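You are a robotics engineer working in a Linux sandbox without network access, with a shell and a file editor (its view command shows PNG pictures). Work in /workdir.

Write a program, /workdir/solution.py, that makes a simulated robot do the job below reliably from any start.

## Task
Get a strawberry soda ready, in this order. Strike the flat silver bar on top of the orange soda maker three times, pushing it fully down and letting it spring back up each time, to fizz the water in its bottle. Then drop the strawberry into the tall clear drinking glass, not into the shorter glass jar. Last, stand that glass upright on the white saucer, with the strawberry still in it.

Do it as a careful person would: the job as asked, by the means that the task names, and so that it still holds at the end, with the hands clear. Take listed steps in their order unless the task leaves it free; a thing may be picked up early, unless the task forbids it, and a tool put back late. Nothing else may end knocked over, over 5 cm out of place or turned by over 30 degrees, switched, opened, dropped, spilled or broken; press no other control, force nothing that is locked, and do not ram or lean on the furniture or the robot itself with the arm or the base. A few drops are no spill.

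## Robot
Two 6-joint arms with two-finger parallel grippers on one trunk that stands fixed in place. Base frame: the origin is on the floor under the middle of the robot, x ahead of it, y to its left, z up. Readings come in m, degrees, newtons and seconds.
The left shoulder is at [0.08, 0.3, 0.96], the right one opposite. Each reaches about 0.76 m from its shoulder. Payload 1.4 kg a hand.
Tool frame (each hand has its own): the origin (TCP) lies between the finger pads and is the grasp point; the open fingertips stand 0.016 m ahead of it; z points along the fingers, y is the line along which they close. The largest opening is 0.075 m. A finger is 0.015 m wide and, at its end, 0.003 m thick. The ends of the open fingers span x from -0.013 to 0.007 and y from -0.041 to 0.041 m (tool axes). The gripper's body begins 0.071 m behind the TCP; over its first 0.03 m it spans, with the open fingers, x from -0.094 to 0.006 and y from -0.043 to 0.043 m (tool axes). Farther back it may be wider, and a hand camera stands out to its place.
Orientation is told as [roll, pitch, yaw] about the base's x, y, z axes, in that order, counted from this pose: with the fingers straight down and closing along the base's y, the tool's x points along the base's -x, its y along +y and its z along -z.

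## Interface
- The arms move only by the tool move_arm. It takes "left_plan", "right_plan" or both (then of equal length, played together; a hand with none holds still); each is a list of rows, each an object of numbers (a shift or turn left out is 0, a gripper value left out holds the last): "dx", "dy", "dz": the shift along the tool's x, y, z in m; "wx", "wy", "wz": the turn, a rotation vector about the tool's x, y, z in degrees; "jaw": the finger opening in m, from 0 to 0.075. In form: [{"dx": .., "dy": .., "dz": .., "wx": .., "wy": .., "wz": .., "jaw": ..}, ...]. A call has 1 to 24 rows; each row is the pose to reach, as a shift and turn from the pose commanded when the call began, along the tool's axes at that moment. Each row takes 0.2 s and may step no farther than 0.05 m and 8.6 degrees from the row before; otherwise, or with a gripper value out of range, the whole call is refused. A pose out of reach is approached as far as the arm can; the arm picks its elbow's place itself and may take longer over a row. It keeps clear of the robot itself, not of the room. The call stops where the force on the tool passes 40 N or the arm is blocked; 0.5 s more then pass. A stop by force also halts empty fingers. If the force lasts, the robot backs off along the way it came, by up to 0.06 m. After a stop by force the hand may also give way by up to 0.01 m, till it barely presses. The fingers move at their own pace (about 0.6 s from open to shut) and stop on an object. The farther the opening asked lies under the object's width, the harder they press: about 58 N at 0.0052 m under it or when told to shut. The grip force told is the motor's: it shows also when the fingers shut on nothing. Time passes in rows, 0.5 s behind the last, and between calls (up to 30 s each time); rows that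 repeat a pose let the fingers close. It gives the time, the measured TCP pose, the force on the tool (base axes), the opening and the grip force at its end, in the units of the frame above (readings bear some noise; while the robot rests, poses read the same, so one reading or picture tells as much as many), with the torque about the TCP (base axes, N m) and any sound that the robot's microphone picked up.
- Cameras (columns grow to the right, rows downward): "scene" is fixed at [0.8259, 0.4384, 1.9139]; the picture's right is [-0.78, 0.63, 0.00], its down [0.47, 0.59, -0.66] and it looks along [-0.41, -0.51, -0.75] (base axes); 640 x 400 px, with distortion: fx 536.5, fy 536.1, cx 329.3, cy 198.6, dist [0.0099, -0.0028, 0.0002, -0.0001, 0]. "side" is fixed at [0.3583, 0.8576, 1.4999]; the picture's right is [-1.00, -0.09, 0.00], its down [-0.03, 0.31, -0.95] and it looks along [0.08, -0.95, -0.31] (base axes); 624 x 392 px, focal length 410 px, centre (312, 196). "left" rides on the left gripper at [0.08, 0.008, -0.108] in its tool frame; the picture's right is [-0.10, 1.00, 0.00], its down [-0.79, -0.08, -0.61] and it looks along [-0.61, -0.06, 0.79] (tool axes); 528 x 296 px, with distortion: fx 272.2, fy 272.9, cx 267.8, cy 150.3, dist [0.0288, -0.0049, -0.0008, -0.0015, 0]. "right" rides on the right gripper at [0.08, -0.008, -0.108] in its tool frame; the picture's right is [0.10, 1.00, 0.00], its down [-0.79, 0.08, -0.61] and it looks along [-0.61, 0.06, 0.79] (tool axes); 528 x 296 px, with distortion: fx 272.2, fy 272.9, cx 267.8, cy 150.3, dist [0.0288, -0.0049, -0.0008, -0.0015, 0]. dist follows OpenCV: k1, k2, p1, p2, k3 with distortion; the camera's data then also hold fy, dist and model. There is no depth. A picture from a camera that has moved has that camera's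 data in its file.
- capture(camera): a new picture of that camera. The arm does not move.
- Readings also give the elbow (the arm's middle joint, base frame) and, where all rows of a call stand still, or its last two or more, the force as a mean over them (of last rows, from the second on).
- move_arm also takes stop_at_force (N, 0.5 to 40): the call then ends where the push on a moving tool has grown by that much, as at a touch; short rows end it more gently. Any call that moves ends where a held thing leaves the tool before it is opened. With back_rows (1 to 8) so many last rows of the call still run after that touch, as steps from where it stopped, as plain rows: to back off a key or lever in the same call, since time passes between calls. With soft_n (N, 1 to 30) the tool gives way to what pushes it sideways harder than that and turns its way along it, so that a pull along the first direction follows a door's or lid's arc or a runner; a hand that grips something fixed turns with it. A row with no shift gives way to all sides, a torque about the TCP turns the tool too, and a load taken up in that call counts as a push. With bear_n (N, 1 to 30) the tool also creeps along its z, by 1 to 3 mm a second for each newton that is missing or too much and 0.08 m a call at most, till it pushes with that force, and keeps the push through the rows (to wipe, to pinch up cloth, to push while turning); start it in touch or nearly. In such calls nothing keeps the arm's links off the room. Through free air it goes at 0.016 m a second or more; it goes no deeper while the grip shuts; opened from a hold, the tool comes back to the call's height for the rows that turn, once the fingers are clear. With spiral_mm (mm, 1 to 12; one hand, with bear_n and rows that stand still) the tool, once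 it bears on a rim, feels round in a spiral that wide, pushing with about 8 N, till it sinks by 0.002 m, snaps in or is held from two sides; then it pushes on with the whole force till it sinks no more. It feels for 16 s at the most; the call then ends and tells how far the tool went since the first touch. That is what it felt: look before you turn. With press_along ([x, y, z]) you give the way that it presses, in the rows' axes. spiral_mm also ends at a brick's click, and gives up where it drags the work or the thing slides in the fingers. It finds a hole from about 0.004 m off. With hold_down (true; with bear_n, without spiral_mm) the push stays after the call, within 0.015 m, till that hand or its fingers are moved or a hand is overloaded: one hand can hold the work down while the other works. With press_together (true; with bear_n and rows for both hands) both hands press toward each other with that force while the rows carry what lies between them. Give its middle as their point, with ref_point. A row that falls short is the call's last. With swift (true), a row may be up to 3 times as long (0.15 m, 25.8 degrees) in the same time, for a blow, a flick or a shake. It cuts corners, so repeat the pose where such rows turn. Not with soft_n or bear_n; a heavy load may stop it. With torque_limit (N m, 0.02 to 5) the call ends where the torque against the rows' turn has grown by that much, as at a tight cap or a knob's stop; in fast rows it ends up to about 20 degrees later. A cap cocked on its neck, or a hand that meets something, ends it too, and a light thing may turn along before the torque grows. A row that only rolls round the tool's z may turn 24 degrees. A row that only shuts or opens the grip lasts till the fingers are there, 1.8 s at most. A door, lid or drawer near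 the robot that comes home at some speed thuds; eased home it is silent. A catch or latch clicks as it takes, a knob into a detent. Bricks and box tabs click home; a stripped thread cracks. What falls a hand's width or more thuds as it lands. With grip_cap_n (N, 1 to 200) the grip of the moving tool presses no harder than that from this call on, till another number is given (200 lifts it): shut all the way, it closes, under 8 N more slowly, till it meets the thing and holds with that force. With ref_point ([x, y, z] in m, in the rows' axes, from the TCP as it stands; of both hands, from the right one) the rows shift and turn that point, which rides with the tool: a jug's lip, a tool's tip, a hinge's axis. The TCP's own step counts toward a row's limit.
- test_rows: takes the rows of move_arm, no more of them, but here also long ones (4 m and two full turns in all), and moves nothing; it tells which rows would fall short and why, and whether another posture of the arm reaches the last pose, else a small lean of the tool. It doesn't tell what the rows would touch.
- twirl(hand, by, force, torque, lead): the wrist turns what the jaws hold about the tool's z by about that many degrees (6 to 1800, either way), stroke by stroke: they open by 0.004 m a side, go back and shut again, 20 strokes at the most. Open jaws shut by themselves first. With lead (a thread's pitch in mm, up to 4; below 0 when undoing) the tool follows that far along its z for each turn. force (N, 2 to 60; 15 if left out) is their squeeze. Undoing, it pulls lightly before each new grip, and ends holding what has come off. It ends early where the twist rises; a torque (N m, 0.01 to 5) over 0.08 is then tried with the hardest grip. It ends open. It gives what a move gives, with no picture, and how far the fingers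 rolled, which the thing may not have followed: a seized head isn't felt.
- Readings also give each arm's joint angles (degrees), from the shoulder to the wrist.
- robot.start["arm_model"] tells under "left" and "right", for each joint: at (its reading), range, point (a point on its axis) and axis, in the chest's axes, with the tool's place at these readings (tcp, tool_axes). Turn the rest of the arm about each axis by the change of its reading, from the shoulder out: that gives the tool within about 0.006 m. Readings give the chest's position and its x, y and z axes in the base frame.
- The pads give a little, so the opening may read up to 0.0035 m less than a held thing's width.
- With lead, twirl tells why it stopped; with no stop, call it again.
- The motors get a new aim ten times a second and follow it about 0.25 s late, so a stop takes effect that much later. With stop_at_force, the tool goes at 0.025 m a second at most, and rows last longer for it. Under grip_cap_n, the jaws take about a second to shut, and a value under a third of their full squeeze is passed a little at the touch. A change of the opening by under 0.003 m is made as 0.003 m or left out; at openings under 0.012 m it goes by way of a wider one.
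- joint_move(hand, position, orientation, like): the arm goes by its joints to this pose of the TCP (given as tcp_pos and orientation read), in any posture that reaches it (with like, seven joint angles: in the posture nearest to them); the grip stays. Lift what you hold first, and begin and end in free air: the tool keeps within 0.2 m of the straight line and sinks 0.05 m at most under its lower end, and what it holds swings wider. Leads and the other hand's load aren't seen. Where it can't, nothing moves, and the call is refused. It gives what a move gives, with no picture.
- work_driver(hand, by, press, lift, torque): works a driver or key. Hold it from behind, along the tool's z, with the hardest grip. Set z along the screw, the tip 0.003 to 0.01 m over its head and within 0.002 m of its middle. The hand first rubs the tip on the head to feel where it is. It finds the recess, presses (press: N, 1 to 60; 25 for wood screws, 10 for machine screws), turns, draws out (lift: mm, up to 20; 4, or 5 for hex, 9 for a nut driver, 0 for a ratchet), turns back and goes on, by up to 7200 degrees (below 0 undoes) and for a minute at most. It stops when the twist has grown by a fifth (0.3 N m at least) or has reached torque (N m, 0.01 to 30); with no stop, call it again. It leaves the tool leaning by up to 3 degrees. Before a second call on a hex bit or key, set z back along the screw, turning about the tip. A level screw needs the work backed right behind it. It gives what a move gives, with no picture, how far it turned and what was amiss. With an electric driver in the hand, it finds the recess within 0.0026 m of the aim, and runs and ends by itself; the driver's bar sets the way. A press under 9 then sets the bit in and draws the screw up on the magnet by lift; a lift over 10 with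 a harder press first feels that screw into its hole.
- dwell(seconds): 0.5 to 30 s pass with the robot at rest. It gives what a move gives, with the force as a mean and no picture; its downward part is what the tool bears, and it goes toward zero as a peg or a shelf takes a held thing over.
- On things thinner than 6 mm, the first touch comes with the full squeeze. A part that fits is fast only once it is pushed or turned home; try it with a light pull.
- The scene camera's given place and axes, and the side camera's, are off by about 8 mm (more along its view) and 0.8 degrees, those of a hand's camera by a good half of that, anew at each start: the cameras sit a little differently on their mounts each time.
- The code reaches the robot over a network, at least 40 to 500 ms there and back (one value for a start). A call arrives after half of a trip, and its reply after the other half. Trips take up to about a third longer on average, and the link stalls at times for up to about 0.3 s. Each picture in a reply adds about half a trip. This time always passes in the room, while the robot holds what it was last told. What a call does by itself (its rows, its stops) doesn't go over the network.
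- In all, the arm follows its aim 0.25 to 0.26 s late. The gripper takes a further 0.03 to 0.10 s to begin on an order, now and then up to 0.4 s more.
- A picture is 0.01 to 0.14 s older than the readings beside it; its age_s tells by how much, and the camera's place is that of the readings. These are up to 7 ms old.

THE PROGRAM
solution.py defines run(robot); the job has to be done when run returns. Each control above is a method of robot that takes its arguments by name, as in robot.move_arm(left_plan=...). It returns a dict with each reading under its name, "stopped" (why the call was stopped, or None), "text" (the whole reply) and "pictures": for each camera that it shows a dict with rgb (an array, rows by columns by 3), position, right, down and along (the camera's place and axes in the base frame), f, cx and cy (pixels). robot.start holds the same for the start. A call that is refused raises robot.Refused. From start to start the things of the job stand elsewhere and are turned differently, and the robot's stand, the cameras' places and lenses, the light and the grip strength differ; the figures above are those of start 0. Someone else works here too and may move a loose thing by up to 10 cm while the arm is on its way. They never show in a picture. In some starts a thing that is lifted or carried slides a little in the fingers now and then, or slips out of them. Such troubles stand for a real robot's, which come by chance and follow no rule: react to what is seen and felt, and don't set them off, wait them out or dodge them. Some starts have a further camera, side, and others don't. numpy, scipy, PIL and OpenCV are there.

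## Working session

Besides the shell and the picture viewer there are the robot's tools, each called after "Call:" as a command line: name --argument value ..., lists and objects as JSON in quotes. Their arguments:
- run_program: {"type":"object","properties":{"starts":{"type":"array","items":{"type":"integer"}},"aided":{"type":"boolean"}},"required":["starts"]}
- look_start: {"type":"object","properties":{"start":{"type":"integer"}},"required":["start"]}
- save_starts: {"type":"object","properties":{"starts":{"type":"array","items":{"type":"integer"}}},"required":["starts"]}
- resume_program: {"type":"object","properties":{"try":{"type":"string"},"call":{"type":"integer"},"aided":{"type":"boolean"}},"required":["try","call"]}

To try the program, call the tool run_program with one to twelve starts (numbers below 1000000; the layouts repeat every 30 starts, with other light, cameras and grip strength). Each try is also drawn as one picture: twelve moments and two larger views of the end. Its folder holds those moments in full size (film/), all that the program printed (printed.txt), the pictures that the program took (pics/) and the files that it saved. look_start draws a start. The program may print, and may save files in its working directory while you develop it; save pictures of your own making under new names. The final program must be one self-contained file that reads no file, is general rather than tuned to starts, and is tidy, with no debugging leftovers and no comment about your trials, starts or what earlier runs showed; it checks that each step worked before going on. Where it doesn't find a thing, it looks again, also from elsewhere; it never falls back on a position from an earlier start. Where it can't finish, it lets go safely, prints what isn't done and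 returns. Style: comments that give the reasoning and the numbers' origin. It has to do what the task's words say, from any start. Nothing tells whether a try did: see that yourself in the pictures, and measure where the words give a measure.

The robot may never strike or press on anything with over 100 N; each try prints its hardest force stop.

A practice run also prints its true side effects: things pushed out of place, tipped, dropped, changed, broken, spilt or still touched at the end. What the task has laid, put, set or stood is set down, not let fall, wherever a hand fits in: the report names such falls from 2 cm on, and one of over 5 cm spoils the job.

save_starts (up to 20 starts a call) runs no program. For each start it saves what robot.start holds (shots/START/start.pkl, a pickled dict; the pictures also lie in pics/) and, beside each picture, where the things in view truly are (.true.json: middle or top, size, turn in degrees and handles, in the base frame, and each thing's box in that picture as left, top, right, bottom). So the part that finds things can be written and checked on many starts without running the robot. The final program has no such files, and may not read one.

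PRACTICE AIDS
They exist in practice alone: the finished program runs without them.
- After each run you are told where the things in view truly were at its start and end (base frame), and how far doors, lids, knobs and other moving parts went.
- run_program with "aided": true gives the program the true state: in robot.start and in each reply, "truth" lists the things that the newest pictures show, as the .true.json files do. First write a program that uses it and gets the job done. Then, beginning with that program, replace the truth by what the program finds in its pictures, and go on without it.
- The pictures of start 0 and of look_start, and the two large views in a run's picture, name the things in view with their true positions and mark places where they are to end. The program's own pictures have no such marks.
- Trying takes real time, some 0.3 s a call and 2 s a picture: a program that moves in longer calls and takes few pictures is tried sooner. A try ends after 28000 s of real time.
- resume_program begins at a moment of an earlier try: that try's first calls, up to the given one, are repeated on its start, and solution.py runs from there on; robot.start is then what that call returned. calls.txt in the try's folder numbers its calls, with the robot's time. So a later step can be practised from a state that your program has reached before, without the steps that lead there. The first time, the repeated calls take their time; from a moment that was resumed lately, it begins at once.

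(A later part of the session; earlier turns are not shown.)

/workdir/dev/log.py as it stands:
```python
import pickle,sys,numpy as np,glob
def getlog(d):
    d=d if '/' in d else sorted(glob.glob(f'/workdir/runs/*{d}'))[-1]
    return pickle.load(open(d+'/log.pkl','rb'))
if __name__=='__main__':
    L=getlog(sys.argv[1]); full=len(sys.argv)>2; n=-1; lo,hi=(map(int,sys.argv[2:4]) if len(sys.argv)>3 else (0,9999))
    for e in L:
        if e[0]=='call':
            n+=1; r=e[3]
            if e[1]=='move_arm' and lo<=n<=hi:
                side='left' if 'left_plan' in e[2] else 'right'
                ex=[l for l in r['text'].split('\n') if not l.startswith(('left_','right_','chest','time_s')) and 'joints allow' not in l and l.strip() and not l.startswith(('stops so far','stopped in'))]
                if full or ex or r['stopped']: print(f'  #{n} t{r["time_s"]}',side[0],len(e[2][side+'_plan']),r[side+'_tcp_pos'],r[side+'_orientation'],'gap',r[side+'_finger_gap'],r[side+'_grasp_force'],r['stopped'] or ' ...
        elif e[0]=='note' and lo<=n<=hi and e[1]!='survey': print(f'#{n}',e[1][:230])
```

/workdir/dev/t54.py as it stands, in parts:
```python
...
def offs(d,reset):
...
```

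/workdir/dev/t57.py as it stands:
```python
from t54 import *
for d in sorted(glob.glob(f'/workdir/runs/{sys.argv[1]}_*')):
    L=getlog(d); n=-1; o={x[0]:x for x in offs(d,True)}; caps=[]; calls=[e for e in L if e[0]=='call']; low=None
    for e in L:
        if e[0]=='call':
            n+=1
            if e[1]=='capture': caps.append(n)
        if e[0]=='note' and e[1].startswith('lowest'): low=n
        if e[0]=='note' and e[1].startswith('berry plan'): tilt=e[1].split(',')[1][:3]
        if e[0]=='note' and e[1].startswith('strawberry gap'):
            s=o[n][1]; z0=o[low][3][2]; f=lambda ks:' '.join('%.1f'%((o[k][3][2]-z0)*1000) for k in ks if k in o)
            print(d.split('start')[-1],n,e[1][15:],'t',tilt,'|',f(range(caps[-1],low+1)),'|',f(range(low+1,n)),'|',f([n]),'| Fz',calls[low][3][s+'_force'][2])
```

Call:
run_program --starts '[36,39,41,33,42,44]' --aided true

```text
start 36: the program ran to its end; ended at 351 s after 293 calls; force stops 0; side effects: none; picture: runs/030_start36/film.png
truly, at the start (base frame, m): soda maker lever middle [0.766, 0.22, 1.245], turned to -0.0 degrees (shut 0.0, open 8.0); strawberry middle [0.459, 0.263, 0.905], turned 101.0 degrees; water glass middle [0.55, 0.098, 0.945], turned -168.0 degrees; saucer middle [0.492, 0.396, 0.902], turned -27.0 degrees; berry bowl middle [0.53, -0.5, 0.916], turned 90.0 degrees; spoon drawer middle [0.601, -0.135, 0.748], slid to 0.0 (shut 0.0, open 0.359); utensil drawer middle [0.6, 0.45, 0.748], slid to 0.0 (shut 0.0, open 0.359); scrub brush middle [0.51, 0.64, 0.925], turned 90.0 degrees; ice maker water jug middle [0.709, -0.256, 0.995], turned -90.0 degrees; soda maker bottle middle [0.73, 0.22, 1.012], turned -90.0 degrees; ice bin middle [0.71, -0.144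, 0.965], turned -90.0 degrees
truly, at the end (base frame, m): soda maker lever middle [0.766, 0.22, 1.245], turned to -0.0 degrees (shut 0.0, open 8.0); strawberry middle [0.492, -0.134, 0.91], turned 84.0 degrees; water glass middle [0.496, -0.12, 0.945], turned 168.0 degrees; saucer middle [0.492, 0.396, 0.902], turned -27.0 degrees; berry bowl middle [0.53, -0.5, 0.916], turned 90.0 degrees; scrub brush middle [0.51, 0.64, 0.925], turned 90.0 degrees
truly, parts that move: soda maker lever turns from 0 (shut) to 8 (open) degrees: -0 at the start, -0 to -0 on the way, -0 at the end; spoon drawer slides from 0 (shut) to 359 (open) mm: 0 at the start, 0 to 0 on the way, 0 at the end; utensil drawer slides from 0 (shut) to 359 (open) mm: 0 at the start, 0 to 0 on the way, 0 at the end; soda maker seal slides from 0 (shut) to 8 (open) mm: -0 at the start, -0 to -0 on the way, -0 at the end; ice maker button slides from 0 (shut) to 4 (open) mm: -0 at the start, -0 to -0 on the way, -0 at the end; water filter tap turns from 0 (shut) to 90 (open) degrees: -0 at the start, -0 to -0 on the way, -0 at the end
cpu 57

start 39: the program ran to its end; ended at 319 s after 233 calls; force stops 0; side effects: none; picture: runs/030_start39/film.png
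truly, at the start (base frame, m): soda maker lever middle [0.716, 0.12, 1.245], turned to -0.0 degrees (shut 0.0, open 8.0); strawberry middle [0.484, 0.164, 0.905], turned 5.0 degrees; water glass middle [0.524, -0.109, 0.945], turned 176.0 degrees; saucer middle [0.502, 0.32, 0.902], turned 176.0 degrees; utensil drawer middle [0.55, 0.35, 0.748], slid to 0.0 (shut 0.0, open 0.359); spoon drawer middle [0.551, -0.235, 0.748], slid to 0.0 (shut 0.0, open 0.359); scrub brush middle [0.46, 0.54, 0.925], turned 90.0 degrees; berry bowl middle [0.48, -0.6, 0.916], turned 90.0 degrees; ice bin middle [0.66, -0.244, 0.965], turned -90.0 degrees; ice maker water jug middle [0.659, -0.356, 0.995], turned -90.0 degrees; ice maker button middle [0.626, -0.36, 1.15], slid to -0.0 (shut 0.0, open 0.004); water filter tap middle [0.68, 0.367, 1.068], turned to -0.0 degrees (shut 0.0, open 90.0); soda maker bottle middle [0.68, 0.12, 1.012], turned -90.0 degrees; filtered water jug middle [0.715, 0.4, 0.964], turned -90.0 degrees; wrap drawer middle [0.545, 0.35, 0.518], slid to 0.0 (shut 0.0, open 0.359); gravity water filter middle [0.73, 0.4, 0.989], turned -90.0 degrees
truly, at the end (base frame, m): soda maker lever middle [0.716, 0.12, 1.245], turned to -0.0 degrees (shut 0.0, open 8.0); strawberry middle [0.519, -0.001, 0.91], turned 100.0 degrees; water glass middle [0.513, 0.005, 0.945], turned -175.0 degrees; saucer middle [0.502, 0.32, 0.902], turned 176.0 degrees; scrub brush middle [0.46, 0.54, 0.925], turned 90.0 degrees; berry bowl middle [0.48, -0.6, 0.916], turned 90.0 degrees; ice maker button middle [0.626, -0.36, 1.15], slid to -0.0 (shut 0.0, open 0.004); yogurt jar middle [0.53, 0.68, 0.933], turned -90.0 degrees; water filter tap middle [0.68, 0.367, 1.068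], turned to -0.0 degrees (shut 0.0, open 90.0); ice maker water jug middle [0.659, -0.356, 0.995], turned -90.0 degrees
truly, parts that move: soda maker lever turns from 0 (shut) to 8 (open) degrees: -0 at the start, -0 to -0 on the way, -0 at the end; utensil drawer slides from 0 (shut) to 359 (open) mm: 0 at the start, 0 to 0 on the way, 0 at the end; spoon drawer slides from 0 (shut) to 359 (open) mm: 0 at the start, 0 to 0 on the way, 0 at the end; ice maker button slides from 0 (shut) to 4 (open) mm: -0 at the start, -0 to -0 on the way, -0 at the end; water filter tap turns from 0 (shut) to 90 (open) degrees: -0 at the start, -0 to -0 on the way, -0 at the end; wrap drawer slides from 0 (shut) to 359 (open) mm: 0 at the start, 0 to 0 on the way, 0 at the end; soda maker seal slides from 0 (shut) to 8 (open) mm: -0 at the start, -0 to -0 on the way, -0 at the end; yogurt maker button slides from 0 (shut) to 4 (open) mm: -0 at the start, -0 to -0 on the way, -0 at the end
cpu 48

start 41: the program ran to its end; ended at 425 s after 327 calls; force stops 0; side effects: water glass is still touched; picture: runs/030_start41/film.png
truly, at the start (base frame, m): soda maker lever middle [0.716, 0.02, 1.245], turned to -0.0 degrees (shut 0.0, open 8.0); strawberry middle [0.471, 0.039, 0.905], turned 8.0 degrees; water glass middle [0.495, -0.141, 0.945], turned 120.0 degrees; saucer middle [0.424, 0.22, 0.902], turned 73.0 degrees; scrub brush middle [0.46, 0.44, 0.925], turned 90.0 degrees; spoon drawer middle [0.551, -0.335, 0.748], slid to 0.0 (shut 0.0, open 0.359); utensil drawer middle [0.55, 0.25, 0.748], slid to 0.0 (shut 0.0, open 0.359); yogurt jar middle [0.53, 0.58, 0.933], turned -90.0 degrees; ice bin middle [0.66, -0.344, 0.965], turned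 -90.0 degrees; ice maker water jug middle [0.659, -0.456, 0.995], turned -90.0 degrees; yogurt maker button middle [0.638, 0.53, 0.934], slid to -0.0 (shut 0.0, open 0.004); filtered water jug middle [0.715, 0.3, 0.964], turned -90.0 degrees; gravity water filter middle [0.73, 0.3, 0.989], turned -90.0 degrees; wrap drawer middle [0.545, 0.25, 0.518], slid to 0.0 (shut 0.0, open 0.359)
truly, at the end (base frame, m): soda maker lever middle [0.716, 0.02, 1.245], turned to -0.0 degrees (shut 0.0, open 8.0); strawberry middle [0.405, -0.127, 0.901], turned 80.0 degrees; water glass middle [0.502, -0.136, 0.945], turned 136.0 degrees; saucer middle [0.424, 0.22, 0.902], turned 73.0 degrees; soda maker bottle middle [0.68, 0.02, 1.012], turned -90.0 degrees; soda maker seal middle [0.68, 0.02, 1.138], slid to -0.0 (shut 0.0, open 0.008); ice bin middle [0.66, -0.344, 0.965], turned -90.0 degrees; scrub brush middle [0.46, 0.44, 0.925], turned 90.0 degrees; soda maker middle [0.73, 0.02, 1.055], turned -90.0 degrees; spoon drawer middle [0.551, -0.335, 0.748], slid to 0.0 (shut 0.0, open 0.359); yogurt jar middle [0.53, 0.58, 0.933], turned -90.0 degrees; ice maker water jug middle [0.659, -0.456, 0.995], turned -90.0 degrees; ice maker button middle [0.626, -0.46, 1.15], slid to -0.0 (shut 0.0, open 0.004); ice maker middle [0.73, -0.4, 1.035], turned -90.0 degrees; yogurt maker button middle [0.638, 0.53, 0.934], slid to -0.0 (shut 0.0, open 0.004); yogurt starter cup middle [0.5, 0.74, 0.92], turned 90.0 degrees
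truly, parts that move: soda maker lever turns from 0 (shut) to 8 (open) degrees: -0 at the start, -0 to -0 on the way, -0 at the end; spoon drawer slides from 0 (shut) to 359 (open) mm: 0 at the start, 0 to 0 on the way, 0 at the end; utensil drawer slides from 0 (shut) to 359 (open) mm: 0 at the start, 0 to 0 on the way, 0 at the end; yogurt maker button slides from 0 (shut) to 4 (open) mm: -0 at the start, -0 to -0 on the way, -0 at the end; wrap drawer slides from 0 (shut) to 359 (open) mm: 0 at the start, 0 to 0 on the way, 0 at the end; water filter tap turns from 0 (shut) to 90 (open) degrees: -0 at the start, -0 to -0 on the way, -0 at the end; soda maker seal slides from 0 (shut) to 8 (open) mm: -0 at the start, -0 to -0 on the way, -0 at the end; ice maker button slides from 0 (shut) to 4 (open) mm: -0 at the start, -0 to -0 on the way, -0 at the end
Not done: drop the strawberry into the glass; stand the glass on the saucer (stopped in row 1 (right hand): the arm was blocked; the commanded pose is now the measured one).
The hands aren't clear (stopped in row 1 (right hand): the arm was blocked; the commanded pose is now the measured one).
cpu 79

start 33: the program ran to its end; ended at 351 s after 246 calls; force stops 0; side effects: none; picture: runs/030_start33/film.png
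truly, at the start (base frame, m): soda maker lever middle [0.766, 0.17, 1.245], turned to -0.0 degrees (shut 0.0, open 8.0); strawberry middle [0.434, 0.155, 0.905], turned -83.0 degrees; water glass middle [0.574, 0.131, 0.945], turned -166.0 degrees; saucer middle [0.525, 0.315, 0.902], turned 166.0 degrees; berry bowl middle [0.53, -0.55, 0.916], turned 90.0 degrees; utensil drawer middle [0.6, 0.4, 0.748], slid to 0.0 (shut 0.0, open 0.359); spoon drawer middle [0.601, -0.185, 0.748], slid to 0.0 (shut 0.0, open 0.359); scrub brush middle [0.51, 0.59, 0.925], turned 90.0 degrees; ice maker water jug middle [0.709, -0.306, 0.995], turned -90.0 degrees; ice bin middle [0.71, -0.194, 0.965], turned -90.0 degrees
truly, at the end (base frame, m): soda maker lever middle [0.766, 0.17, 1.245], turned to -0.0 degrees (shut 0.0, open 8.0); strawberry middle [0.561, -0.026, 0.914], turned 47.0 degrees; water glass middle [0.561, -0.037, 0.945], turned 173.0 degrees; saucer middle [0.525, 0.315, 0.902], turned 166.0 degrees; berry bowl middle [0.53, -0.55, 0.916], turned 90.0 degrees; scrub brush middle [0.51, 0.59, 0.925], turned 90.0 degrees; ice maker button middle [0.676, -0.31, 1.15], slid to -0.0 (shut 0.0, open 0.004)
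truly, parts that move: soda maker lever turns from 0 (shut) to 8 (open) degrees: -0 at the start, -0 to -0 on the way, -0 at the end; utensil drawer slides from 0 (shut) to 359 (open) mm: 0 at the start, 0 to 0 on the way, 0 at the end; spoon drawer slides from 0 (shut) to 359 (open) mm: 0 at the start, 0 to 0 on the way, 0 at the end; soda maker seal slides from 0 (shut) to 8 (open) mm: -0 at the start, -0 to -0 on the way, -0 at the end; ice maker button slides from 0 (shut) to 4 (open) mm: -0 at the start, -0 to -0 on the way, -0 at the end; water filter tap turns from 0 (shut) to 90 (open) degrees: -0 at the start, -0 to -0 on the way, -0 at the end
cpu 48

start 42: the program ran to its end; ended at 454 s after 284 calls; force stops 0; side effects: none; picture: runs/030_start42/film.png
truly, at the start (base frame, m): soda maker lever middle [0.766, 0.17, 1.245], turned to -0.0 degrees (shut 0.0, open 8.0); strawberry middle [0.568, 0.193, 0.905], turned -172.0 degrees; water glass middle [0.502, 0.014, 0.945], turned -88.0 degrees; saucer middle [0.479, 0.376, 0.902], turned 109.0 degrees; berry bowl middle [0.53, -0.55, 0.916], turned 90.0 degrees; utensil drawer middle [0.6, 0.4, 0.748], slid to 0.0 (shut 0.0, open 0.359); spoon drawer middle [0.601, -0.185, 0.748], slid to 0.0 (shut 0.0, open 0.359); scrub brush middle [0.51, 0.59, 0.925], turned 90.0 degrees; ice maker water jug middle [0.709, -0.306, 0.995], turned -90.0 degrees; ice bin middle [0.71, -0.194, 0.965], turned -90.0 degrees
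truly, at the end (base frame, m): soda maker lever middle [0.766, 0.17, 1.245], turned to -0.0 degrees (shut 0.0, open 8.0); strawberry middle [0.487, 0.029, 0.915], turned -143.0 degrees; water glass middle [0.48, 0.035, 0.945], turned -85.0 degrees; saucer middle [0.479, 0.376, 0.902], turned 109.0 degrees; scrub brush middle [0.51, 0.59, 0.925], turned 90.0 degrees; berry bowl middle [0.53, -0.55, 0.916], turned 90.0 degrees; ice maker button middle [0.676, -0.31, 1.15], slid to -0.0 (shut 0.0, open 0.004)
truly, parts that move: soda maker lever turns from 0 (shut) to 8 (open) degrees: -0 at the start, -0 to -0 on the way, -0 at the end; utensil drawer slides from 0 (shut) to 359 (open) mm: 0 at the start, 0 to 0 on the way, 0 at the end; spoon drawer slides from 0 (shut) to 359 (open) mm: 0 at the start, 0 to 0 on the way, 0 at the end; soda maker seal slides from 0 (shut) to 8 (open) mm: -0 at the start, -0 to -0 on the way, -0 at the end; ice maker button slides from 0 (shut) to 4 (open) mm: -0 at the start, -0 to -0 on the way, -0 at the end; water filter tap turns from 0 (shut) to 90 (open) degrees: -0 at the start, -0 to -0 on the way, -0 at the end
cpu 50

start 44: the program ran to its end; ended at 272 s after 196 calls; force stops 0; side effects: none; picture: runs/030_start44/film.png
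truly, at the start (base frame, m): soda maker lever middle [0.666, -0.03, 1.245], turned to -0.0 degrees (shut 0.0, open 8.0); strawberry middle [0.466, -0.025, 0.905], turned -170.0 degrees; water glass middle [0.379, -0.165, 0.945], turned 150.0 degrees; saucer middle [0.374, 0.179, 0.902], turned 120.0 degrees; scrub brush middle [0.41, 0.39, 0.925], turned 90.0 degrees; yogurt jar middle [0.48, 0.53, 0.933], turned -90.0 degrees; utensil drawer middle [0.5, 0.2, 0.748], slid to 0.0 (shut 0.0, open 0.359); ice maker button middle [0.576, -0.51, 1.15], slid to -0.0 (shut 0.0, open 0.004); berry bowl middle [0.43, -0.75, 0.916], turned 90.0 degrees; filtered water jug middle [0.665, 0.25, 0.964], turned -90.0 degrees; gravity water filter middle [0.68, 0.25, 0.989], turned -90.0 degrees; ice maker water jug middle [0.609, -0.506, 0.995], turned -90.0 degrees; water filter crock middle [0.68, 0.25, 1.143], turned -90.0 degrees; spoon drawer middle [0.501, -0.385, 0.748], slid to 0.0 (shut 0.0, open 0.359); ice bin middle [0.61, -0.394, 0.965], turned -90.0 degrees; yogurt starter cup middle [0.45, 0.69, 0.92], turned 90.0 degrees
truly, at the end (base frame, m): soda maker lever middle [0.666, -0.03, 1.245], turned to -0.0 degrees (shut 0.0, open 8.0); strawberry middle [0.417, 0.013, 0.915], turned 179.0 degrees; water glass middle [0.424, 0.015, 0.945], turned 179.0 degrees; saucer middle [0.374, 0.179, 0.902], turned 120.0 degrees; scrub brush middle [0.41, 0.39, 0.925], turned 90.0 degrees; yogurt jar middle [0.48, 0.53, 0.933], turned -90.0 degrees; ice maker button middle [0.576, -0.51, 1.15], slid to -0.0 (shut 0.0, open 0.004); yogurt starter cup middle [0.45, 0.69, 0.92], turned 90.0 degrees; ice maker water jug middle [0.609, -0.506, 0.995], turned -90.0 degrees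; ice bin middle [0.61, -0.394, 0.965], turned -90.0 degrees; berry bowl middle [0.43, -0.75, 0.916], turned 90.0 degrees; yogurt maker lid middle [0.677, 0.53, 1.025], turned to -0.0 degrees (shut 0.0, open 100.0); water filter tap middle [0.63, 0.217, 1.068], turned to -0.0 degrees (shut 0.0, open 90.0); spoon drawer middle [0.501, -0.385, 0.748], slid to 0.0 (shut 0.0, open 0.359)
truly, parts that move: soda maker lever turns from 0 (shut) to 8 (open) degrees: -0 at the start, -0 to -0 on the way, -0 at the end; utensil drawer slides from 0 (shut) to 359 (open) mm: 0 at the start, 0 to 0 on the way, 0 at the end; ice maker button slides from 0 (shut) to 4 (open) mm: -0 at the start, -0 to -0 on the way, -0 at the end; spoon drawer slides from 0 (shut) to 359 (open) mm: 0 at the start, 0 to 0 on the way, 0 at the end; yogurt maker lid turns from 0 (shut) to 100 (open) degrees: -0 at the start, -0 to -0 on the way, -0 at the end; yogurt maker button slides from 0 (shut) to 4 (open) mm: -0 at the start, -0 to -0 on the way, -0 at the end; soda maker seal slides from 0 (shut) to 8 (open) mm: -0 at the start, -0 to -0 on the way, -0 at the end; water filter tap turns from 0 (shut) to 90 (open) degrees: -0 at the start, -0 to -0 on the way, -0 at the end
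cpu 48
```

```bash
cd /workdir/dev && python3 summ.py 030; python3 t57.py 030
```

```text
030_start33 246 calls; lever  | final [36, -352, 43] nudged [(102, [6, -1, 0])] 
    #47 SETBACK the strawberry isn't where it was; #71 strawberry gap 0.0255; #76 SETBACK forced fall; #103 glass gap 0.0689; #123 SETBACK the glass was in the way; #154 strawberry gap 0.0257; #159 SETBACK forced fall; #195 strawberry gap 0.0304; #195 SETBACK the fingers missed the strawberry; #225 strawberry gap 0.0249 cpu 48
030_start36 293 calls; lever  | final [3, -517, 44] nudged [(118, [0, 3, 0])] 
    #67 strawberry gap 0.0242; #72 SETBACK forced fall; #91 SETBACK the glass isn't where it was; #118 glass gap 0.0640; #138 SETBACK the glass was in the way; #172 strawberry gap 0.0246; #177 SETBACK forced fall; #205 glass gap 0.0667; #219 SETBACK the glass was in the way; #245 strawberry gap 0.0293; #245 SETBACK the fingers missed the strawberry; #274 strawberry gap 0.0257 cpu 57
030_start39 233 calls; lever  | final [10, -314, 44] nudged [] 
    #68 strawberry gap 0.0255; #73 SETBACK forced fall; #100 glass gap 0.0626; #120 SETBACK the glass was in the way; #153 strawberry gap 0.0249; #158 SETBACK forced fall; #175 glass gap 0.0673; #193 SETBACK the glass was in the way; #218 strawberry gap 0.0235 cpu 48
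030_start41 327 calls; lever  | final [79, -356, 43] nudged [(129, [-28, 10, 0]), (148, [-8, 28, 1]), (150, [-5, 29, 1])] 
    #96 strawberry gap 0.0255; #101 SETBACK forced fall; #126 glass gap 0.0662; #139 STOP the arm was blocked; #139 SETBACK stopped in row 1 (right hand): the arm was; #147 STOP the arm was blocked; #147 SETBACK stopped in row 2 (right hand): the arm was; #156 STOP the arm was blocked; #156 SETBACK stopped in row 1 (right hand): the arm was; #164 STOP the arm was blocked; #164 SETBACK stopped in row 2 (right hand): the arm was; #173 STOP the arm was blocked; #173 SETBACK stopped in row 1 (right hand): the arm was; #181 STOP the arm was blocked; #181 SETBACK stopped in row 1 (right hand): the arm was; #189 STOP the arm was blocked; #189 SETBACK stopped in row 2 (right hand): the arm was; #197 STO hand): the arm was blocked; the commanded pose is now the measured one). The hands aren't clear (stopped in row 1 (right hand): the arm was blocked; the commanded pose is now the measured one). cpu 79
030_start42 284 calls; lever  | final [-1, -342, 43] nudged [] 
    #47 SETBACK the strawberry isn't where it was; #76 strawberry gap 0.0246; #81 SETBACK forced fall; #110 glass gap 0.0663; #127 SETBACK the glass was in the way; #159 strawberry gap 0.0304; #159 SETBACK the fingers missed the strawberry; #183 strawberry gap 0.0242; #188 SETBACK forced fall; #219 glass gap 0.0655; #236 SETBACK the glass was in the way; #268 strawberry gap 0.0242 cpu 50
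030_start44 196 calls; lever  | final [48, -165, 43] nudged [] 
    #67 strawberry gap 0.0255; #72 SETBACK forced fall; #96 strawberry gap 0.0245; #101 SETBACK forced fall; #121 glass gap 0.0636; #144 SETBACK the glass was in the way; #178 strawberry gap 0.0221 cpu 48
33 71 0.0255 t  20 | 16.8 12.5 7.0 3.0 0.0 | 0.1 0.1 0.7 3.2 | 5.2 | Fz 2.7
33 154 0.0257 t  20 | 16.0 0.7 2.9 11.5 4.5 0.8 0.4 0.3 0.0 | 0.1 0.1 0.1 1.2 | -0.2 | Fz 6.9
33 195 0.0304 t  20 | 20.6 17.0 5.1 18.5 14.9 7.2 3.5 0.9 0.6 0.1 -0.1 0.0 | -0.1 0.0 0.0 0.3 0.2 0.4 0.4 3.5 | 3.8 | Fz 6.6
33 225 0.0249 t  20 | 9.4 12.6 12.6 8.4 5.2 0.5 0.1 0.0 | 0.1 0.2 0.2 0.4 0.4 0.6 0.9 | 1.9 | Fz 8.3
36 67 0.0242 t  20 | 10.5 17.0 14.6 11.2 7.2 4.0 1.3 0.2 0.0 | 0.1 0.2 0.3 0.3 0.4 0.3 1.9 | 3.5 | Fz 6.0
36 172 0.0246 t  20 | 4.0 10.2 7.3 3.3 0.9 0.7 0.5 0.2 0.0 | 0.2 0.2 0.3 0.3 0.4 0.4 0.6 0.9 | 0.7 | Fz 8.7
36 245 0.0293 t  20 | 11.2 17.2 16.1 13.4 9.1 5.5 0.4 0.0 | 0.0 0.1 0.5 2.4 | 0.0 | Fz 5.2
36 274 0.0257 t  20 | 11.9 12.7 8.8 4.8 1.2 0.1 0.0 | 0.1 0.2 0.2 0.3 0.2 0.6 1.1 | 2.7 | Fz 7.7
39 68 0.0255 t  20 | 12.9 14.8 13.6 11.2 7.5 3.0 0.0 | 0.1 0.2 0.5 0.4 1.8 | 1.9 | Fz 2.3
39 153 0.0249 t  25 | 28.1 16.6 6.0 11.7 12.2 9.0 4.1 0.7 0.5 0.3 0.0 | 0.3 0.3 0.4 0.5 0.5 1.2 | 1.2 | Fz 7.5
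39 218 0.0235 t  20 | 1.3 11.0 8.7 5.8 2.3 0.0 | 0.2 0.2 0.0 0.8 1.7 | 3.0 | Fz 1.6
41 96 0.0255 t  20 | 11.7 7.6 0.7 0.2 0.4 0.0 | -0.1 0.0 0.0 0.2 0.4 4.3 | 3.8 | Fz 6.7
42 76 0.0246 t  20 | 12.7 19.0 13.7 13.7 13.4 21.2 20.4 15.2 11.3 7.2 3.0 0.0 | 0.3 0.1 0.5 1.6 | 2.0 | Fz 3.8
42 159 0.0304 t  25 | 35.0 1.0 21.8 0.7 25.2 1.2 0.8 0.8 0.4 0.0 | -0.2 0.1 0.6 0.9 | 0.8 | Fz 6.2
42 183 0.0242 t  20 | 8.0 4.8 2.2 0.0 | 0.1 0.2 0.7 1.0 | 0.8 | Fz 4.6
42 268 0.0242 t  20 | 26.7 4.9 24.7 5.9 29.0 2.9 1.1 1.1 0.9 0.6 0.0 | 0.0 0.1 0.2 0.3 3.1 | 2.2 | Fz 6.2
44 67 0.0255 t  20 | 8.4 21.0 9.4 12.9 19.2 18.9 13.3 10.9 6.7 3.3 0.0 | -0.1 0.3 0.3 1.5 | 1.6 | Fz 1.6
44 96 0.0245 t  20 | 17.8 13.3 9.4 5.0 1.1 0.0 | 0.1 0.1 0.2 0.3 0.4 1.4 | 2.3 | Fz 5.3
44 178 0.0221 t  20 | 9.0 13.2 12.0 9.0 5.2 1.0 0.2 0.0 | 0.1 0.2 0.2 0.3 0.3 0.4 0.7 1.8 | 3.6 | Fz 8.7
```

View /workdir/runs/030_start41/film.png

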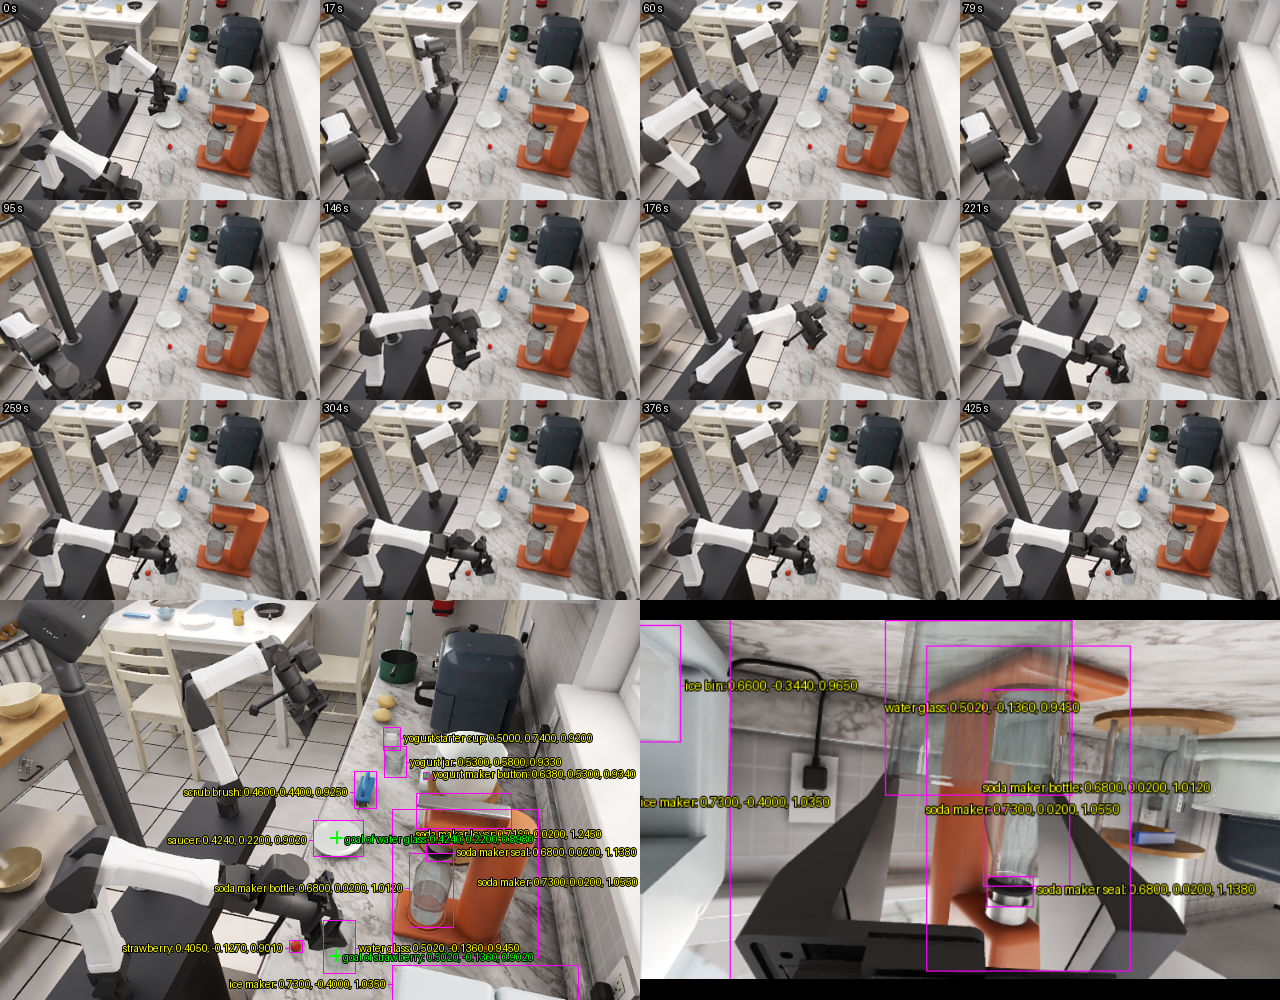

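```bash
cd /workdir/dev && python3 log.py 030_start41 112 166 | cut -c1-200; python3 - <<'EOF'
from log import *
L=getlog('030_start41'); calls=[e for e in L if e[0]=='call']
for n in range(124,160):
    r=calls[n][3]; g=[t for t in r.get('truth',[]) if t['name']=='water glass']
    print(n,calls[n][1],r.get('right_force'),g and g[0]['centre'], r.get('right_joint angles'))
EOF
```

```text
#112 glass [[[0.4960, -0.1430, 0.8850], 0.5100, 0.9100], [[0.5470, -0.1300, 0.8840], 0.3900, 0.8100]] true [0.495, -0.141, 0.945]
  #113 t210.3 r 1 [0.4455, -0.1629, 0.9455] [0.4, -55.0, 19.4] gap 0.075 0.0  
  #114 t211.2 r 1 [0.4454, -0.163, 0.9456] [0.4, -55.0, 19.4] gap 0.075 0.0  
  #115 t212.2 r 1 [0.4453, -0.1626, 0.9456] [0.4, -55.0, 19.5] gap 0.075 0.0  
  #116 t213.1 r 1 [0.4457, -0.1625, 0.946] [0.4, -55.0, 19.5] gap 0.075 0.0  
#117 glass [[[0.4960, -0.1420, 0.8890], 0.5200, 0.9100], [[0.5470, -0.1300, 0.9100], 0.4100, 0.7100]] true [0.495, -0.141, 0.945]
  #118 t214.9 r 1 [0.4608, -0.1556, 0.9522] [0.4, -55.3, 19.6] gap 0.075 0.1  
  #119 t215.8 r 1 [0.4607, -0.1555, 0.9523] [0.4, -55.4, 19.6] gap 0.075 0.0  
  #120 t216.7 r 1 [0.4581, -0.157, 0.948] [0.4, -54.8, 19.6] gap 0.075 0.0  
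  #121 t217.6 r 1 [0.4567, -0.1572, 0.947] [0.4, -54.4, 19.6] gap 0.075 0.0  
  #122 t218.5 r 1 [0.4582, -0.1566, 0.9504] [0.4, -54.4, 19.6] gap 0.075 0.1  
#123 glass [[[0.4940, -0.1420, 0.8870], 0.5400, 0.9200], [[0.5560, -0.1260, 0.9070], 0.3900, 0.7600]] true [0.495, -0.141, 0.945]
  #124 t220.8 r 3 [0.4931, -0.1435, 0.953] [0.4, -55.0, 19.6] gap 0.075 0.0  
  #125 t221.7 r 1 [0.4952, -0.1428, 0.9471] [0.4, -54.5, 19.6] gap 0.075 0.3  
  #126 t223.0 r 1 [0.4953, -0.1424, 0.9474] [0.4, -54.6, 19.6] gap 0.0662 24.8  
#126 glass gap 0.0662
  #127 t224.3 r 3 [0.4892, -0.1445, 0.9748] [0.3, -51.5, 19.8] gap 0.0662 24.7  
  #128 t225.2 r 1 [0.4931, -0.1431, 0.9893] [-0.5, -53.5, 20.0] gap 0.0662 24.8  
  #129 t226.4 r 2 [0.4674, -0.1314, 1.0055] [0.3, -56.1, 23.4] gap 0.066 23.1  
  #130 t227.3 r 1 [0.466, -0.1308, 1.0051] [0.1, -56.8, 24.1] gap 0.0658 24.2  
  #131 t228.2 r 1 [0.4656, -0.1308, 1.0047] [-0.2, -56.9, 24.3] gap 0.0658 24.4  
  #132 t229.1 r 1 [0.4652, -0.1303, 1.0043] [-0.2, -56.9, 24.4] gap 0.0658 24.8  
  #133 t230.1 r 1 [0.4657, -0.1301, 1.0035] [-0.6, -57.0, 24.7] gap 0.0658 24.6  
  #134 t230.9 r 1 [0.4659, -0.1297, 1.003] [-0.5, -57.0, 24.7] gap 0.0658 25.0  
  #135 t232.2 r 3 [0.4715, -0.0913, 1.0036] [-1.7, -56.5, 28.6] gap 0.0658 24.6  
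  #136 t233.1 r 1 [0.4692, -0.0861, 1.0032] [-1.1, -56.5, 28.5] gap 0.0658 25.1  
  #137 t234.0 r 1 [0.4681, -0.0863, 1.0026] [-1.1, -56.8, 28.7] gap 0.0658 24.7  
  #138 t234.9 r 1 [0.4675, -0.0869, 1.0017] [-1.0, -56.8, 28.8] gap 0.0658 24.9  
  #139 t236.3 r 1 [0.4711, -0.0896, 1.0055] [-2.0, -57.6, 29.0] gap 0.0658 25.3 stopped in row 1 (right hand): the arm was blocked; the commanded pose is now the measured one 
#139 SETBACK stopped in row 1 (right hand): the arm was blocked; the commanded pose is now the measured one
  #140 t237.2 r 1 [0.4762, -0.0859, 1.0044] [-0.4, -57.0, 28.1] gap 0.0658 24.1  
  #141 t238.1 r 1 [0.4774, -0.0862, 1.0042] [0.1, -56.5, 27.5] gap 0.0658 24.7  
  #142 t239.0 r 1 [0.4782, -0.0865, 1.0039] [0.3, -56.3, 27.3] gap 0.0658 25.0  
  #143 t239.9 r 1 [0.4795, -0.0863, 1.0033] [0.5, -56.5, 27.2] gap 0.0658 24.8  
  #144 t240.8 r 1 [0.4794, -0.086, 1.0029] [0.5, -56.5, 27.0] gap 0.0658 25.2  
  #145 t241.9 r 1 [0.4806, -0.085, 1.002] [0.5, -57.0, 27.0] gap 0.0658 24.8  
  #146 t243.2 r 3 [0.4839, -0.1082, 1.0003] [0.9, -57.9, 28.2] gap 0.0658 24.6  
  #147 t244.8 r 2 [0.4847, -0.1168, 1.0041] [2.0, -58.5, 26.6] gap 0.0658 25.0 stopped in row 2 (right hand): the arm was blocked; the commanded pose is now the measured one 
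#147 SETBACK stopped in row 2 (right hand): the arm was blocked; the commanded pose is now the measured one
  #148 t245.9 r 2 [0.4895, -0.1138, 1.0042] [0.3, -56.8, 28.1] gap 0.0658 24.6  
  #149 t246.8 r 1 [0.4918, -0.1126, 1.004] [-0.4, -56.3, 28.6] gap 0.0658 24.5  
  #150 t247.7 r 1 [0.4921, -0.1128, 1.0036] [-0.4, -56.3, 28.6] gap 0.0658 24.8  
  #151 t248.6 r 1 [0.4925, -0.1112, 1.0032] [-0.6, -56.4, 28.8] gap 0.0658 25.1  
  #152 t249.6 r 1 [0.4928, -0.1114, 1.0027] [-0.6, -56.4, 28.8] gap 0.0658 24.4  
  #153 t250.5 r 1 [0.4936, -0.1127, 1.0022] [-0.6, -56.4, 28.6] gap 0.0658 25.0  
  #154 t251.6 r 2 [0.4969, -0.12, 1.0011] [1.8, -57.4, 29.6] gap 0.0658 24.7  
  #155 t252.7 r 2 [0.5053, -0.1405, 0.9999] [0.7, -57.5, 28.1] gap 0.0658 24.3  
  #156 t254.1 r 1 [0.5066, -0.1353, 1.0051] [2.3, -58.8, 27.0] gap 0.0658 25.1 stopped in row 1 (right hand): the arm was blocked; the commanded pose is now the measured one 
#156 SETBACK stopped in row 1 (right hand): the arm was blocked; the commanded pose is now the measured one
  #157 t255.2 r 2 [0.51, -0.1313, 1.0043] [0.1, -56.1, 28.7] gap 0.0658 24.5  
  #158 t256.1 r 1 [0.513, -0.1313, 1.0036] [-0.3, -56.6, 29.0] gap 0.0658 24.8  
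  #159 t257.0 r 1 [0.5156, -0.1305, 1.0036] [-1.0, -56.4, 29.9] gap 0.0658 25.0  
  #160 t257.9 r 1 [0.5161, -0.1313, 1.0029] [-0.9, -56.3, 29.8] gap 0.0658 24.9  
  #161 t258.9 r 1 [0.5169, -0.1311, 1.0026] [-0.8, -56.6, 29.6] gap 0.0658 24.7  
  #162 t259.8 r 1 [0.5162, -0.1303, 1.0018] [-0.8, -56.6, 29.6] gap 0.0658 24.7  
  #163 t260.9 r 2 [0.5112, -0.1338, 1.0006] [-1.3, -58.5, 30.0] gap 0.0658 24.8  
  #164 t262.5 r 2 [0.5059, -0.1352, 1.0042] [-0.2, -58.5, 28.8] gap 0.0658 24.3 stopped in row 2 (right hand): the arm was blocked; the commanded pose is now the measured one 
#164 SETBACK stopped in row 2 (right hand): the arm was blocked; the commanded pose is now the measured one
  #165 t263.6 r 2 [0.5098, -0.1334, 1.0039] [0.0, -56.6, 28.9] gap 0.0658 24.7  
  #166 t264.5 r 1 [0.514, -0.1313, 1.0038] [-0.1, -56.4, 28.9] gap 0.0658 24.6  
124 move_arm [-5.0, -2.6, -0.5] [0.495, -0.141, 0.945] [19.7, 7.6, 0.0, 118.3, -0.9, 89.7, 0.1]
125 move_arm [-2.6, -1.3, -0.6] [0.495, -0.141, 0.945] [19.7, 8.8, 0.0, 117.9, -1.2, 89.7, 0.1]
126 move_arm [-2.1, -1.7, 0.0] [0.495, -0.141, 0.945] [19.8, 8.8, 0.0, 117.9, -1.3, 89.7, 0.1]
127 move_arm [-1.4, -1.0, -6.5] [0.488, -0.143, 0.971] [19.8, 6.9, 0.0, 111.4, 10.3, 89.8, 0.0]
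128 move_arm [3.8, 1.8, -2.1] [0.492, -0.14, 0.986] [20.1, 6.0, 0.0, 110.3, 10.2, 90.5, 0.0]
129 move_arm [6.1, 2.7, 0.4] [0.467, -0.131, 0.945] [22.0, -0.3, 0.0, 115.0, 9.2, 88.5, -0.8]
130 move_arm [5.2, 1.4, 1.9] [0.466, -0.131, 0.946] [22.1, -0.9, 0.0, 116.3, 7.9, 88.2, -1.1]
131 move_arm [2.4, 0.2, 3.6] [0.466, -0.13, 0.946] [22.2, -1.0, 0.0, 116.5, 7.6, 88.4, -1.2]
132 move_arm [1.5, -0.2, 4.2] [0.466, -0.13, 0.946] [22.2, -1.0, 0.0, 116.6, 7.5, 88.4, -1.2]
133 move_arm [-3.9, -3.1, 2.7] [0.466, -0.13, 0.946] [22.4, -1.0, 0.0, 116.8, 7.1, 88.7, -1.2]
134 move_arm [-2.9, -2.2, 6.0] [0.466, -0.13, 0.946] [22.4, -0.8, 0.0, 116.7, 7.1, 88.6, -1.3]
135 move_arm [-1.4, -4.8, 5.3] [0.472, -0.093, 0.946] [27.1, 4.0, 0.0, 111.3, 8.2, 90.5, -0.8]
136 move_arm [-0.1, -2.7, 7.2] [0.47, -0.088, 0.946] [27.8, 4.0, 0.0, 111.4, 8.1, 90.4, -0.4]
137 move_arm [0.1, -2.6, 7.4] [0.469, -0.088, 0.946] [27.8, 3.6, 0.0, 112.2, 7.4, 90.3, -0.5]
138 move_arm [2.2, -1.5, 10.9] [0.469, -0.088, 0.946] [27.7, 3.6, 0.0, 112.4, 7.3, 90.0, -0.6]
139 move_arm [-2.3, -1.5, 3.5] [0.471, -0.09, 0.946] [27.4, 3.4, 0.0, 112.3, 6.6, 90.7, -0.8]
140 move_arm [-5.2, -2.6, 0.2] [0.475, -0.085, 0.946] [27.2, 5.1, 0.0, 110.2, 7.7, 89.7, -0.5]
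141 move_arm [-7.1, -2.5, 1.2] [0.475, -0.085, 0.946] [27.0, 5.6, 0.0, 109.4, 8.6, 89.4, -0.3]
142 move_arm [-1.5, -1.4, 6.4] [0.476, -0.085, 0.946] [26.8, 5.8, 0.0, 109.1, 8.9, 89.3, -0.3]
143 move_arm [-3.3, -1.1, 7.8] [0.477, -0.084, 0.946] [26.7, 6.0, 0.0, 109.2, 8.4, 89.0, -0.3]
144 move_arm [-4.2, -1.7, 9.3] [0.478, -0.084, 0.946] [26.8, 6.0, 0.0, 109.2, 8.3, 89.3, -0.1]
145 move_arm [-5.5, -3.4, 8.1] [0.48, -0.083, 0.945] [26.9, 6.1, 0.0, 109.8, 7.1, 89.4, -0.1]
146 move_arm [1.8, 5.0, 10.2] [0.483, -0.103, 0.945] [22.6, 4.4, 0.0, 112.6, 5.2, 84.3, -3.0]
147 move_arm [-1.9, -0.6, 1.1] [0.483, -0.113, 0.945] [21.2, 3.5, 0.0, 113.2, 5.1, 83.3, -2.8]
148 move_arm [-5.2, -2.5, -0.4] [0.487, -0.113, 0.946] [21.8, 5.4, 0.0, 109.8, 8.2, 84.4, -3.5]
149 move_arm [-4.1, -1.6, 5.4] [0.489, -0.112, 0.946] [22.0, 6.1, 0.0, 108.7, 9.0, 84.9, -3.7]
150 move_arm [-4.0, -2.0, 6.4] [0.49, -0.112, 0.946] [22.0, 6.2, 0.0, 108.7, 8.9, 84.9, -3.7]
151 move_arm [-0.6, -1.3, 8.7] [0.491, -0.111, 0.946] [22.2, 6.4, 0.0, 108.7, 8.6, 85.1, -3.7]
152 move_arm [-3.5, -2.4, 9.0] [0.491, -0.111, 0.946] [22.2, 6.4, 0.0, 108.7, 8.6, 85.1, -3.7]
153 move_arm [-3.9, -1.0, 11.4] [0.491, -0.111, 0.946] [22.0, 6.5, 0.0, 108.7, 8.5, 85.1, -3.7]
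154 move_arm [-1.6, 4.1, 12.4] [0.495, -0.115, 0.945] [19.2, 6.5, 0.0, 109.6, 7.1, 79.4, -5.7]
155 move_arm [-2.3, 3.2, 10.2] [0.505, -0.135, 0.945] [16.7, 6.6, 0.0, 109.9, 6.6, 79.7, -6.2]
156 move_arm [-0.5, 0.4, 0.0] [0.505, -0.132, 0.946] [16.9, 6.4, 0.0, 109.9, 5.5, 79.1, -5.3]
157 move_arm [-5.9, -3.1, 0.2] [0.507, -0.131, 0.946] [18.0, 8.6, 0.0, 105.6, 10.3, 81.0, -6.0]
158 move_arm [-4.9, -1.3, 4.2] [0.511, -0.13, 0.946] [17.9, 9.0, 0.0, 105.6, 9.3, 81.0, -6.2]
159 move_arm [-2.9, -1.0, 5.9] [0.514, -0.13, 0.946] [17.9, 9.7, 0.0, 104.7, 9.7, 81.0, -6.7]
```

```bash
cd /workdir/dev && python3 log.py 030_start42 140 160 | cut -c1-150; cat > t59.py <<'EOF'
from t54 import *
G=[]
for d in sorted(glob.glob('/workdir/runs/02[0-9]_*')+glob.glob('/workdir/runs/030_*')):
    if not os.path.exists(d+'/log.pkl'): continue
    o=offs(d,True)
    for z,a,b in zip(o,o[1:],o[2:]):
        if not(z[1]==a[1]==b[1]) or a[4] or b[4] or z[4]: continue
        cmd=(b[2]+b[3])-(a[2]+a[3]); prev=(a[2]+a[3])-(z[2]+z[3]); mv=b[3]-a[3]; n=np.linalg.norm(cmd)
        if 0.002<n<0.025 and b[3][2]<1.08: G.append((n*1000,mv@cmd/n**2,prev@cmd<0,b[6]>15,np.linalg.norm(mv-cmd)/n))
G=np.array(G,float)
for load in (0,1):
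  for rev in (0,1):
    for lo,hi in((2,4),(4,7),(7,12),(12,25)):
        s=G[(G[:,0]>lo)&(G[:,0]<=hi)&(G[:,2]==rev)&(G[:,3]==load)]
        print('load',load,'rev',rev,lo,hi,len(s),np.percentile(s[:,1],[5,25,50,75,95]).round(2),'resid',np.percentile(s[:,4],[50,75,95]).round(2))
EOF
python3 t59.py
```

```text
  #140 t233.4 r 1 [0.4711, 0.0563, 0.9468] [0.0, -26.3, 40.7] gap 0.0511 0.0  
  #141 t234.6 r 1 [0.4649, 0.0521, 0.914] [0.0, -23.4, 40.8] gap 0.0511 0.1  
  #142 t235.9 r 2 [0.4709, 0.0569, 0.9526] [0.0, -26.1, 40.8] gap 0.0511 0.1  
  #143 t237.2 r 1 [0.4654, 0.0519, 0.9147] [0.0, -23.3, 40.7] gap 0.0511 0.0  
#144 strawberry [[[0.4830, 0.0640, 0.8910], 0.7800, 1.0000]] true [0.482, 0.062, 0.902]
  #145 t239.1 r 1 [0.4802, 0.064, 0.945] [0.0, -26.9, 40.7] gap 0.0511 0.1  
  #146 t240.4 r 2 [0.4791, 0.0618, 0.911] [0.3, -24.8, 40.5] gap 0.0511 0.3  
  #147 t241.6 r 1 [0.4804, 0.0629, 0.9318] [0.3, -26.1, 40.5] gap 0.0511 0.0  
  #148 t242.7 r 1 [0.4781, 0.0608, 0.9107] [0.3, -24.5, 40.5] gap 0.0511 0.1  
  #149 t243.9 r 1 [0.4808, 0.0634, 0.9352] [0.3, -26.3, 40.6] gap 0.0511 0.0  
  #150 t245.0 r 1 [0.4783, 0.0605, 0.9112] [0.3, -24.6, 40.5] gap 0.0511 0.2  
  #151 t246.2 r 1 [0.4786, 0.06, 0.9108] [0.4, -24.8, 40.5] gap 0.0511 0.0  
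  #152 t247.3 r 1 [0.4786, 0.06, 0.9108] [0.4, -25.2, 40.5] gap 0.0511 0.0  
  #153 t248.5 r 1 [0.4782, 0.06, 0.9104] [0.4, -25.4, 40.5] gap 0.0511 0.1  
  #154 t249.7 r 1 [0.4779, 0.0602, 0.91] [0.4, -25.5, 40.5] gap 0.0511 0.0  
#154 lowest [-0.0015, -0.0015, -0.0008] -0.0088
  #155 t250.9 r 1 [0.4777, 0.0605, 0.9098] [0.4, -25.5, 40.5] gap 0.0511 0.0  
  #156 t252.0 r 1 [0.4782, 0.06, 0.9101] [0.4, -25.5, 40.5] gap 0.0511 0.1  
  #157 t253.2 r 1 [0.4781, 0.06, 0.9106] [0.4, -25.5, 40.5] gap 0.0511 0.6  
  #158 t254.3 r 1 [0.4783, 0.06, 0.9109] [0.4, -25.5, 40.5] gap 0.0511 0.0  
#158 straddle [-0.0011, -0.0017, 0.0001]
  #159 t257.1 r 1 [0.4796, 0.0603, 0.9108] [0.2, -25.4, 41.0] gap 0.0304 3.5  
#159 strawberry gap 0.0304
#159 SETBACK the fingers missed the strawberry
  #160 t259.3 r 1 [0.4793, 0.0608, 0.9111] [0.3, -25.4, 41.0] gap 0.0495 0.0  
load 0 rev 0 2 4 502 [-0.05  0.05  0.17  0.9   1.74] resid [0.94 1.01 1.45]
load 0 rev 0 4 7 349 [0.03 0.26 0.82 1.15 1.83] resid [0.51 0.91 1.05]
load 0 rev 0 7 12 101 [0.57 1.01 1.21 1.53 1.73] resid [0.44 0.62 0.88]
load 0 rev 0 12 25 172 [0.72 0.89 0.99 1.05 1.2 ] resid [0.29 0.43 0.7 ]
load 0 rev 1 2 4 137 [-0.1   0.    0.05  0.14  1.05] resid [0.97 1.03 1.25]
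load 0 rev 1 4 7 154 [-0.06  0.3   0.6   1.03  1.86] resid [0.65 0.9  1.17]
load 0 rev 1 7 12 91 [0.35 0.71 1.17 1.67 2.25] resid [0.59 0.79 1.28]
load 0 rev 1 12 25 84 [0.44 0.78 0.98 1.76 2.1 ] resid [0.47 0.9  1.15]
load 1 rev 0 2 4 13 [0.1  0.43 0.84 1.5  1.91] resid [0.58 0.85 1.29]
load 1 rev 0 4 7 34 [0.05 0.75 0.94 1.3  1.64] resid [0.38 0.63 1.14]
load 1 rev 0 7 12 387 [-0.05  0.02  0.06  0.68  1.15] resid [0.96 0.99 1.09]
load 1 rev 0 12 25 133 [0.04 0.35 0.72 0.9  1.1 ] resid [0.34 0.66 0.96]
load 1 rev 1 2 4 5 [0.02 0.11 0.13 0.38 0.83] resid [0.89 1.01 1.09]
load 1 rev 1 4 7 5 [-0.38  0.05  0.6   0.66  1.03] resid [0.54 0.95 1.44]
load 1 rev 1 7 12 6 [-0.2   0.29  0.7   0.9   1.28] resid [0.36 0.74 1.21]
load 1 rev 1 12 25 17 [0.42 0.53 0.62 0.69 0.9 ] resid [0.4  0.47 0.59]
```

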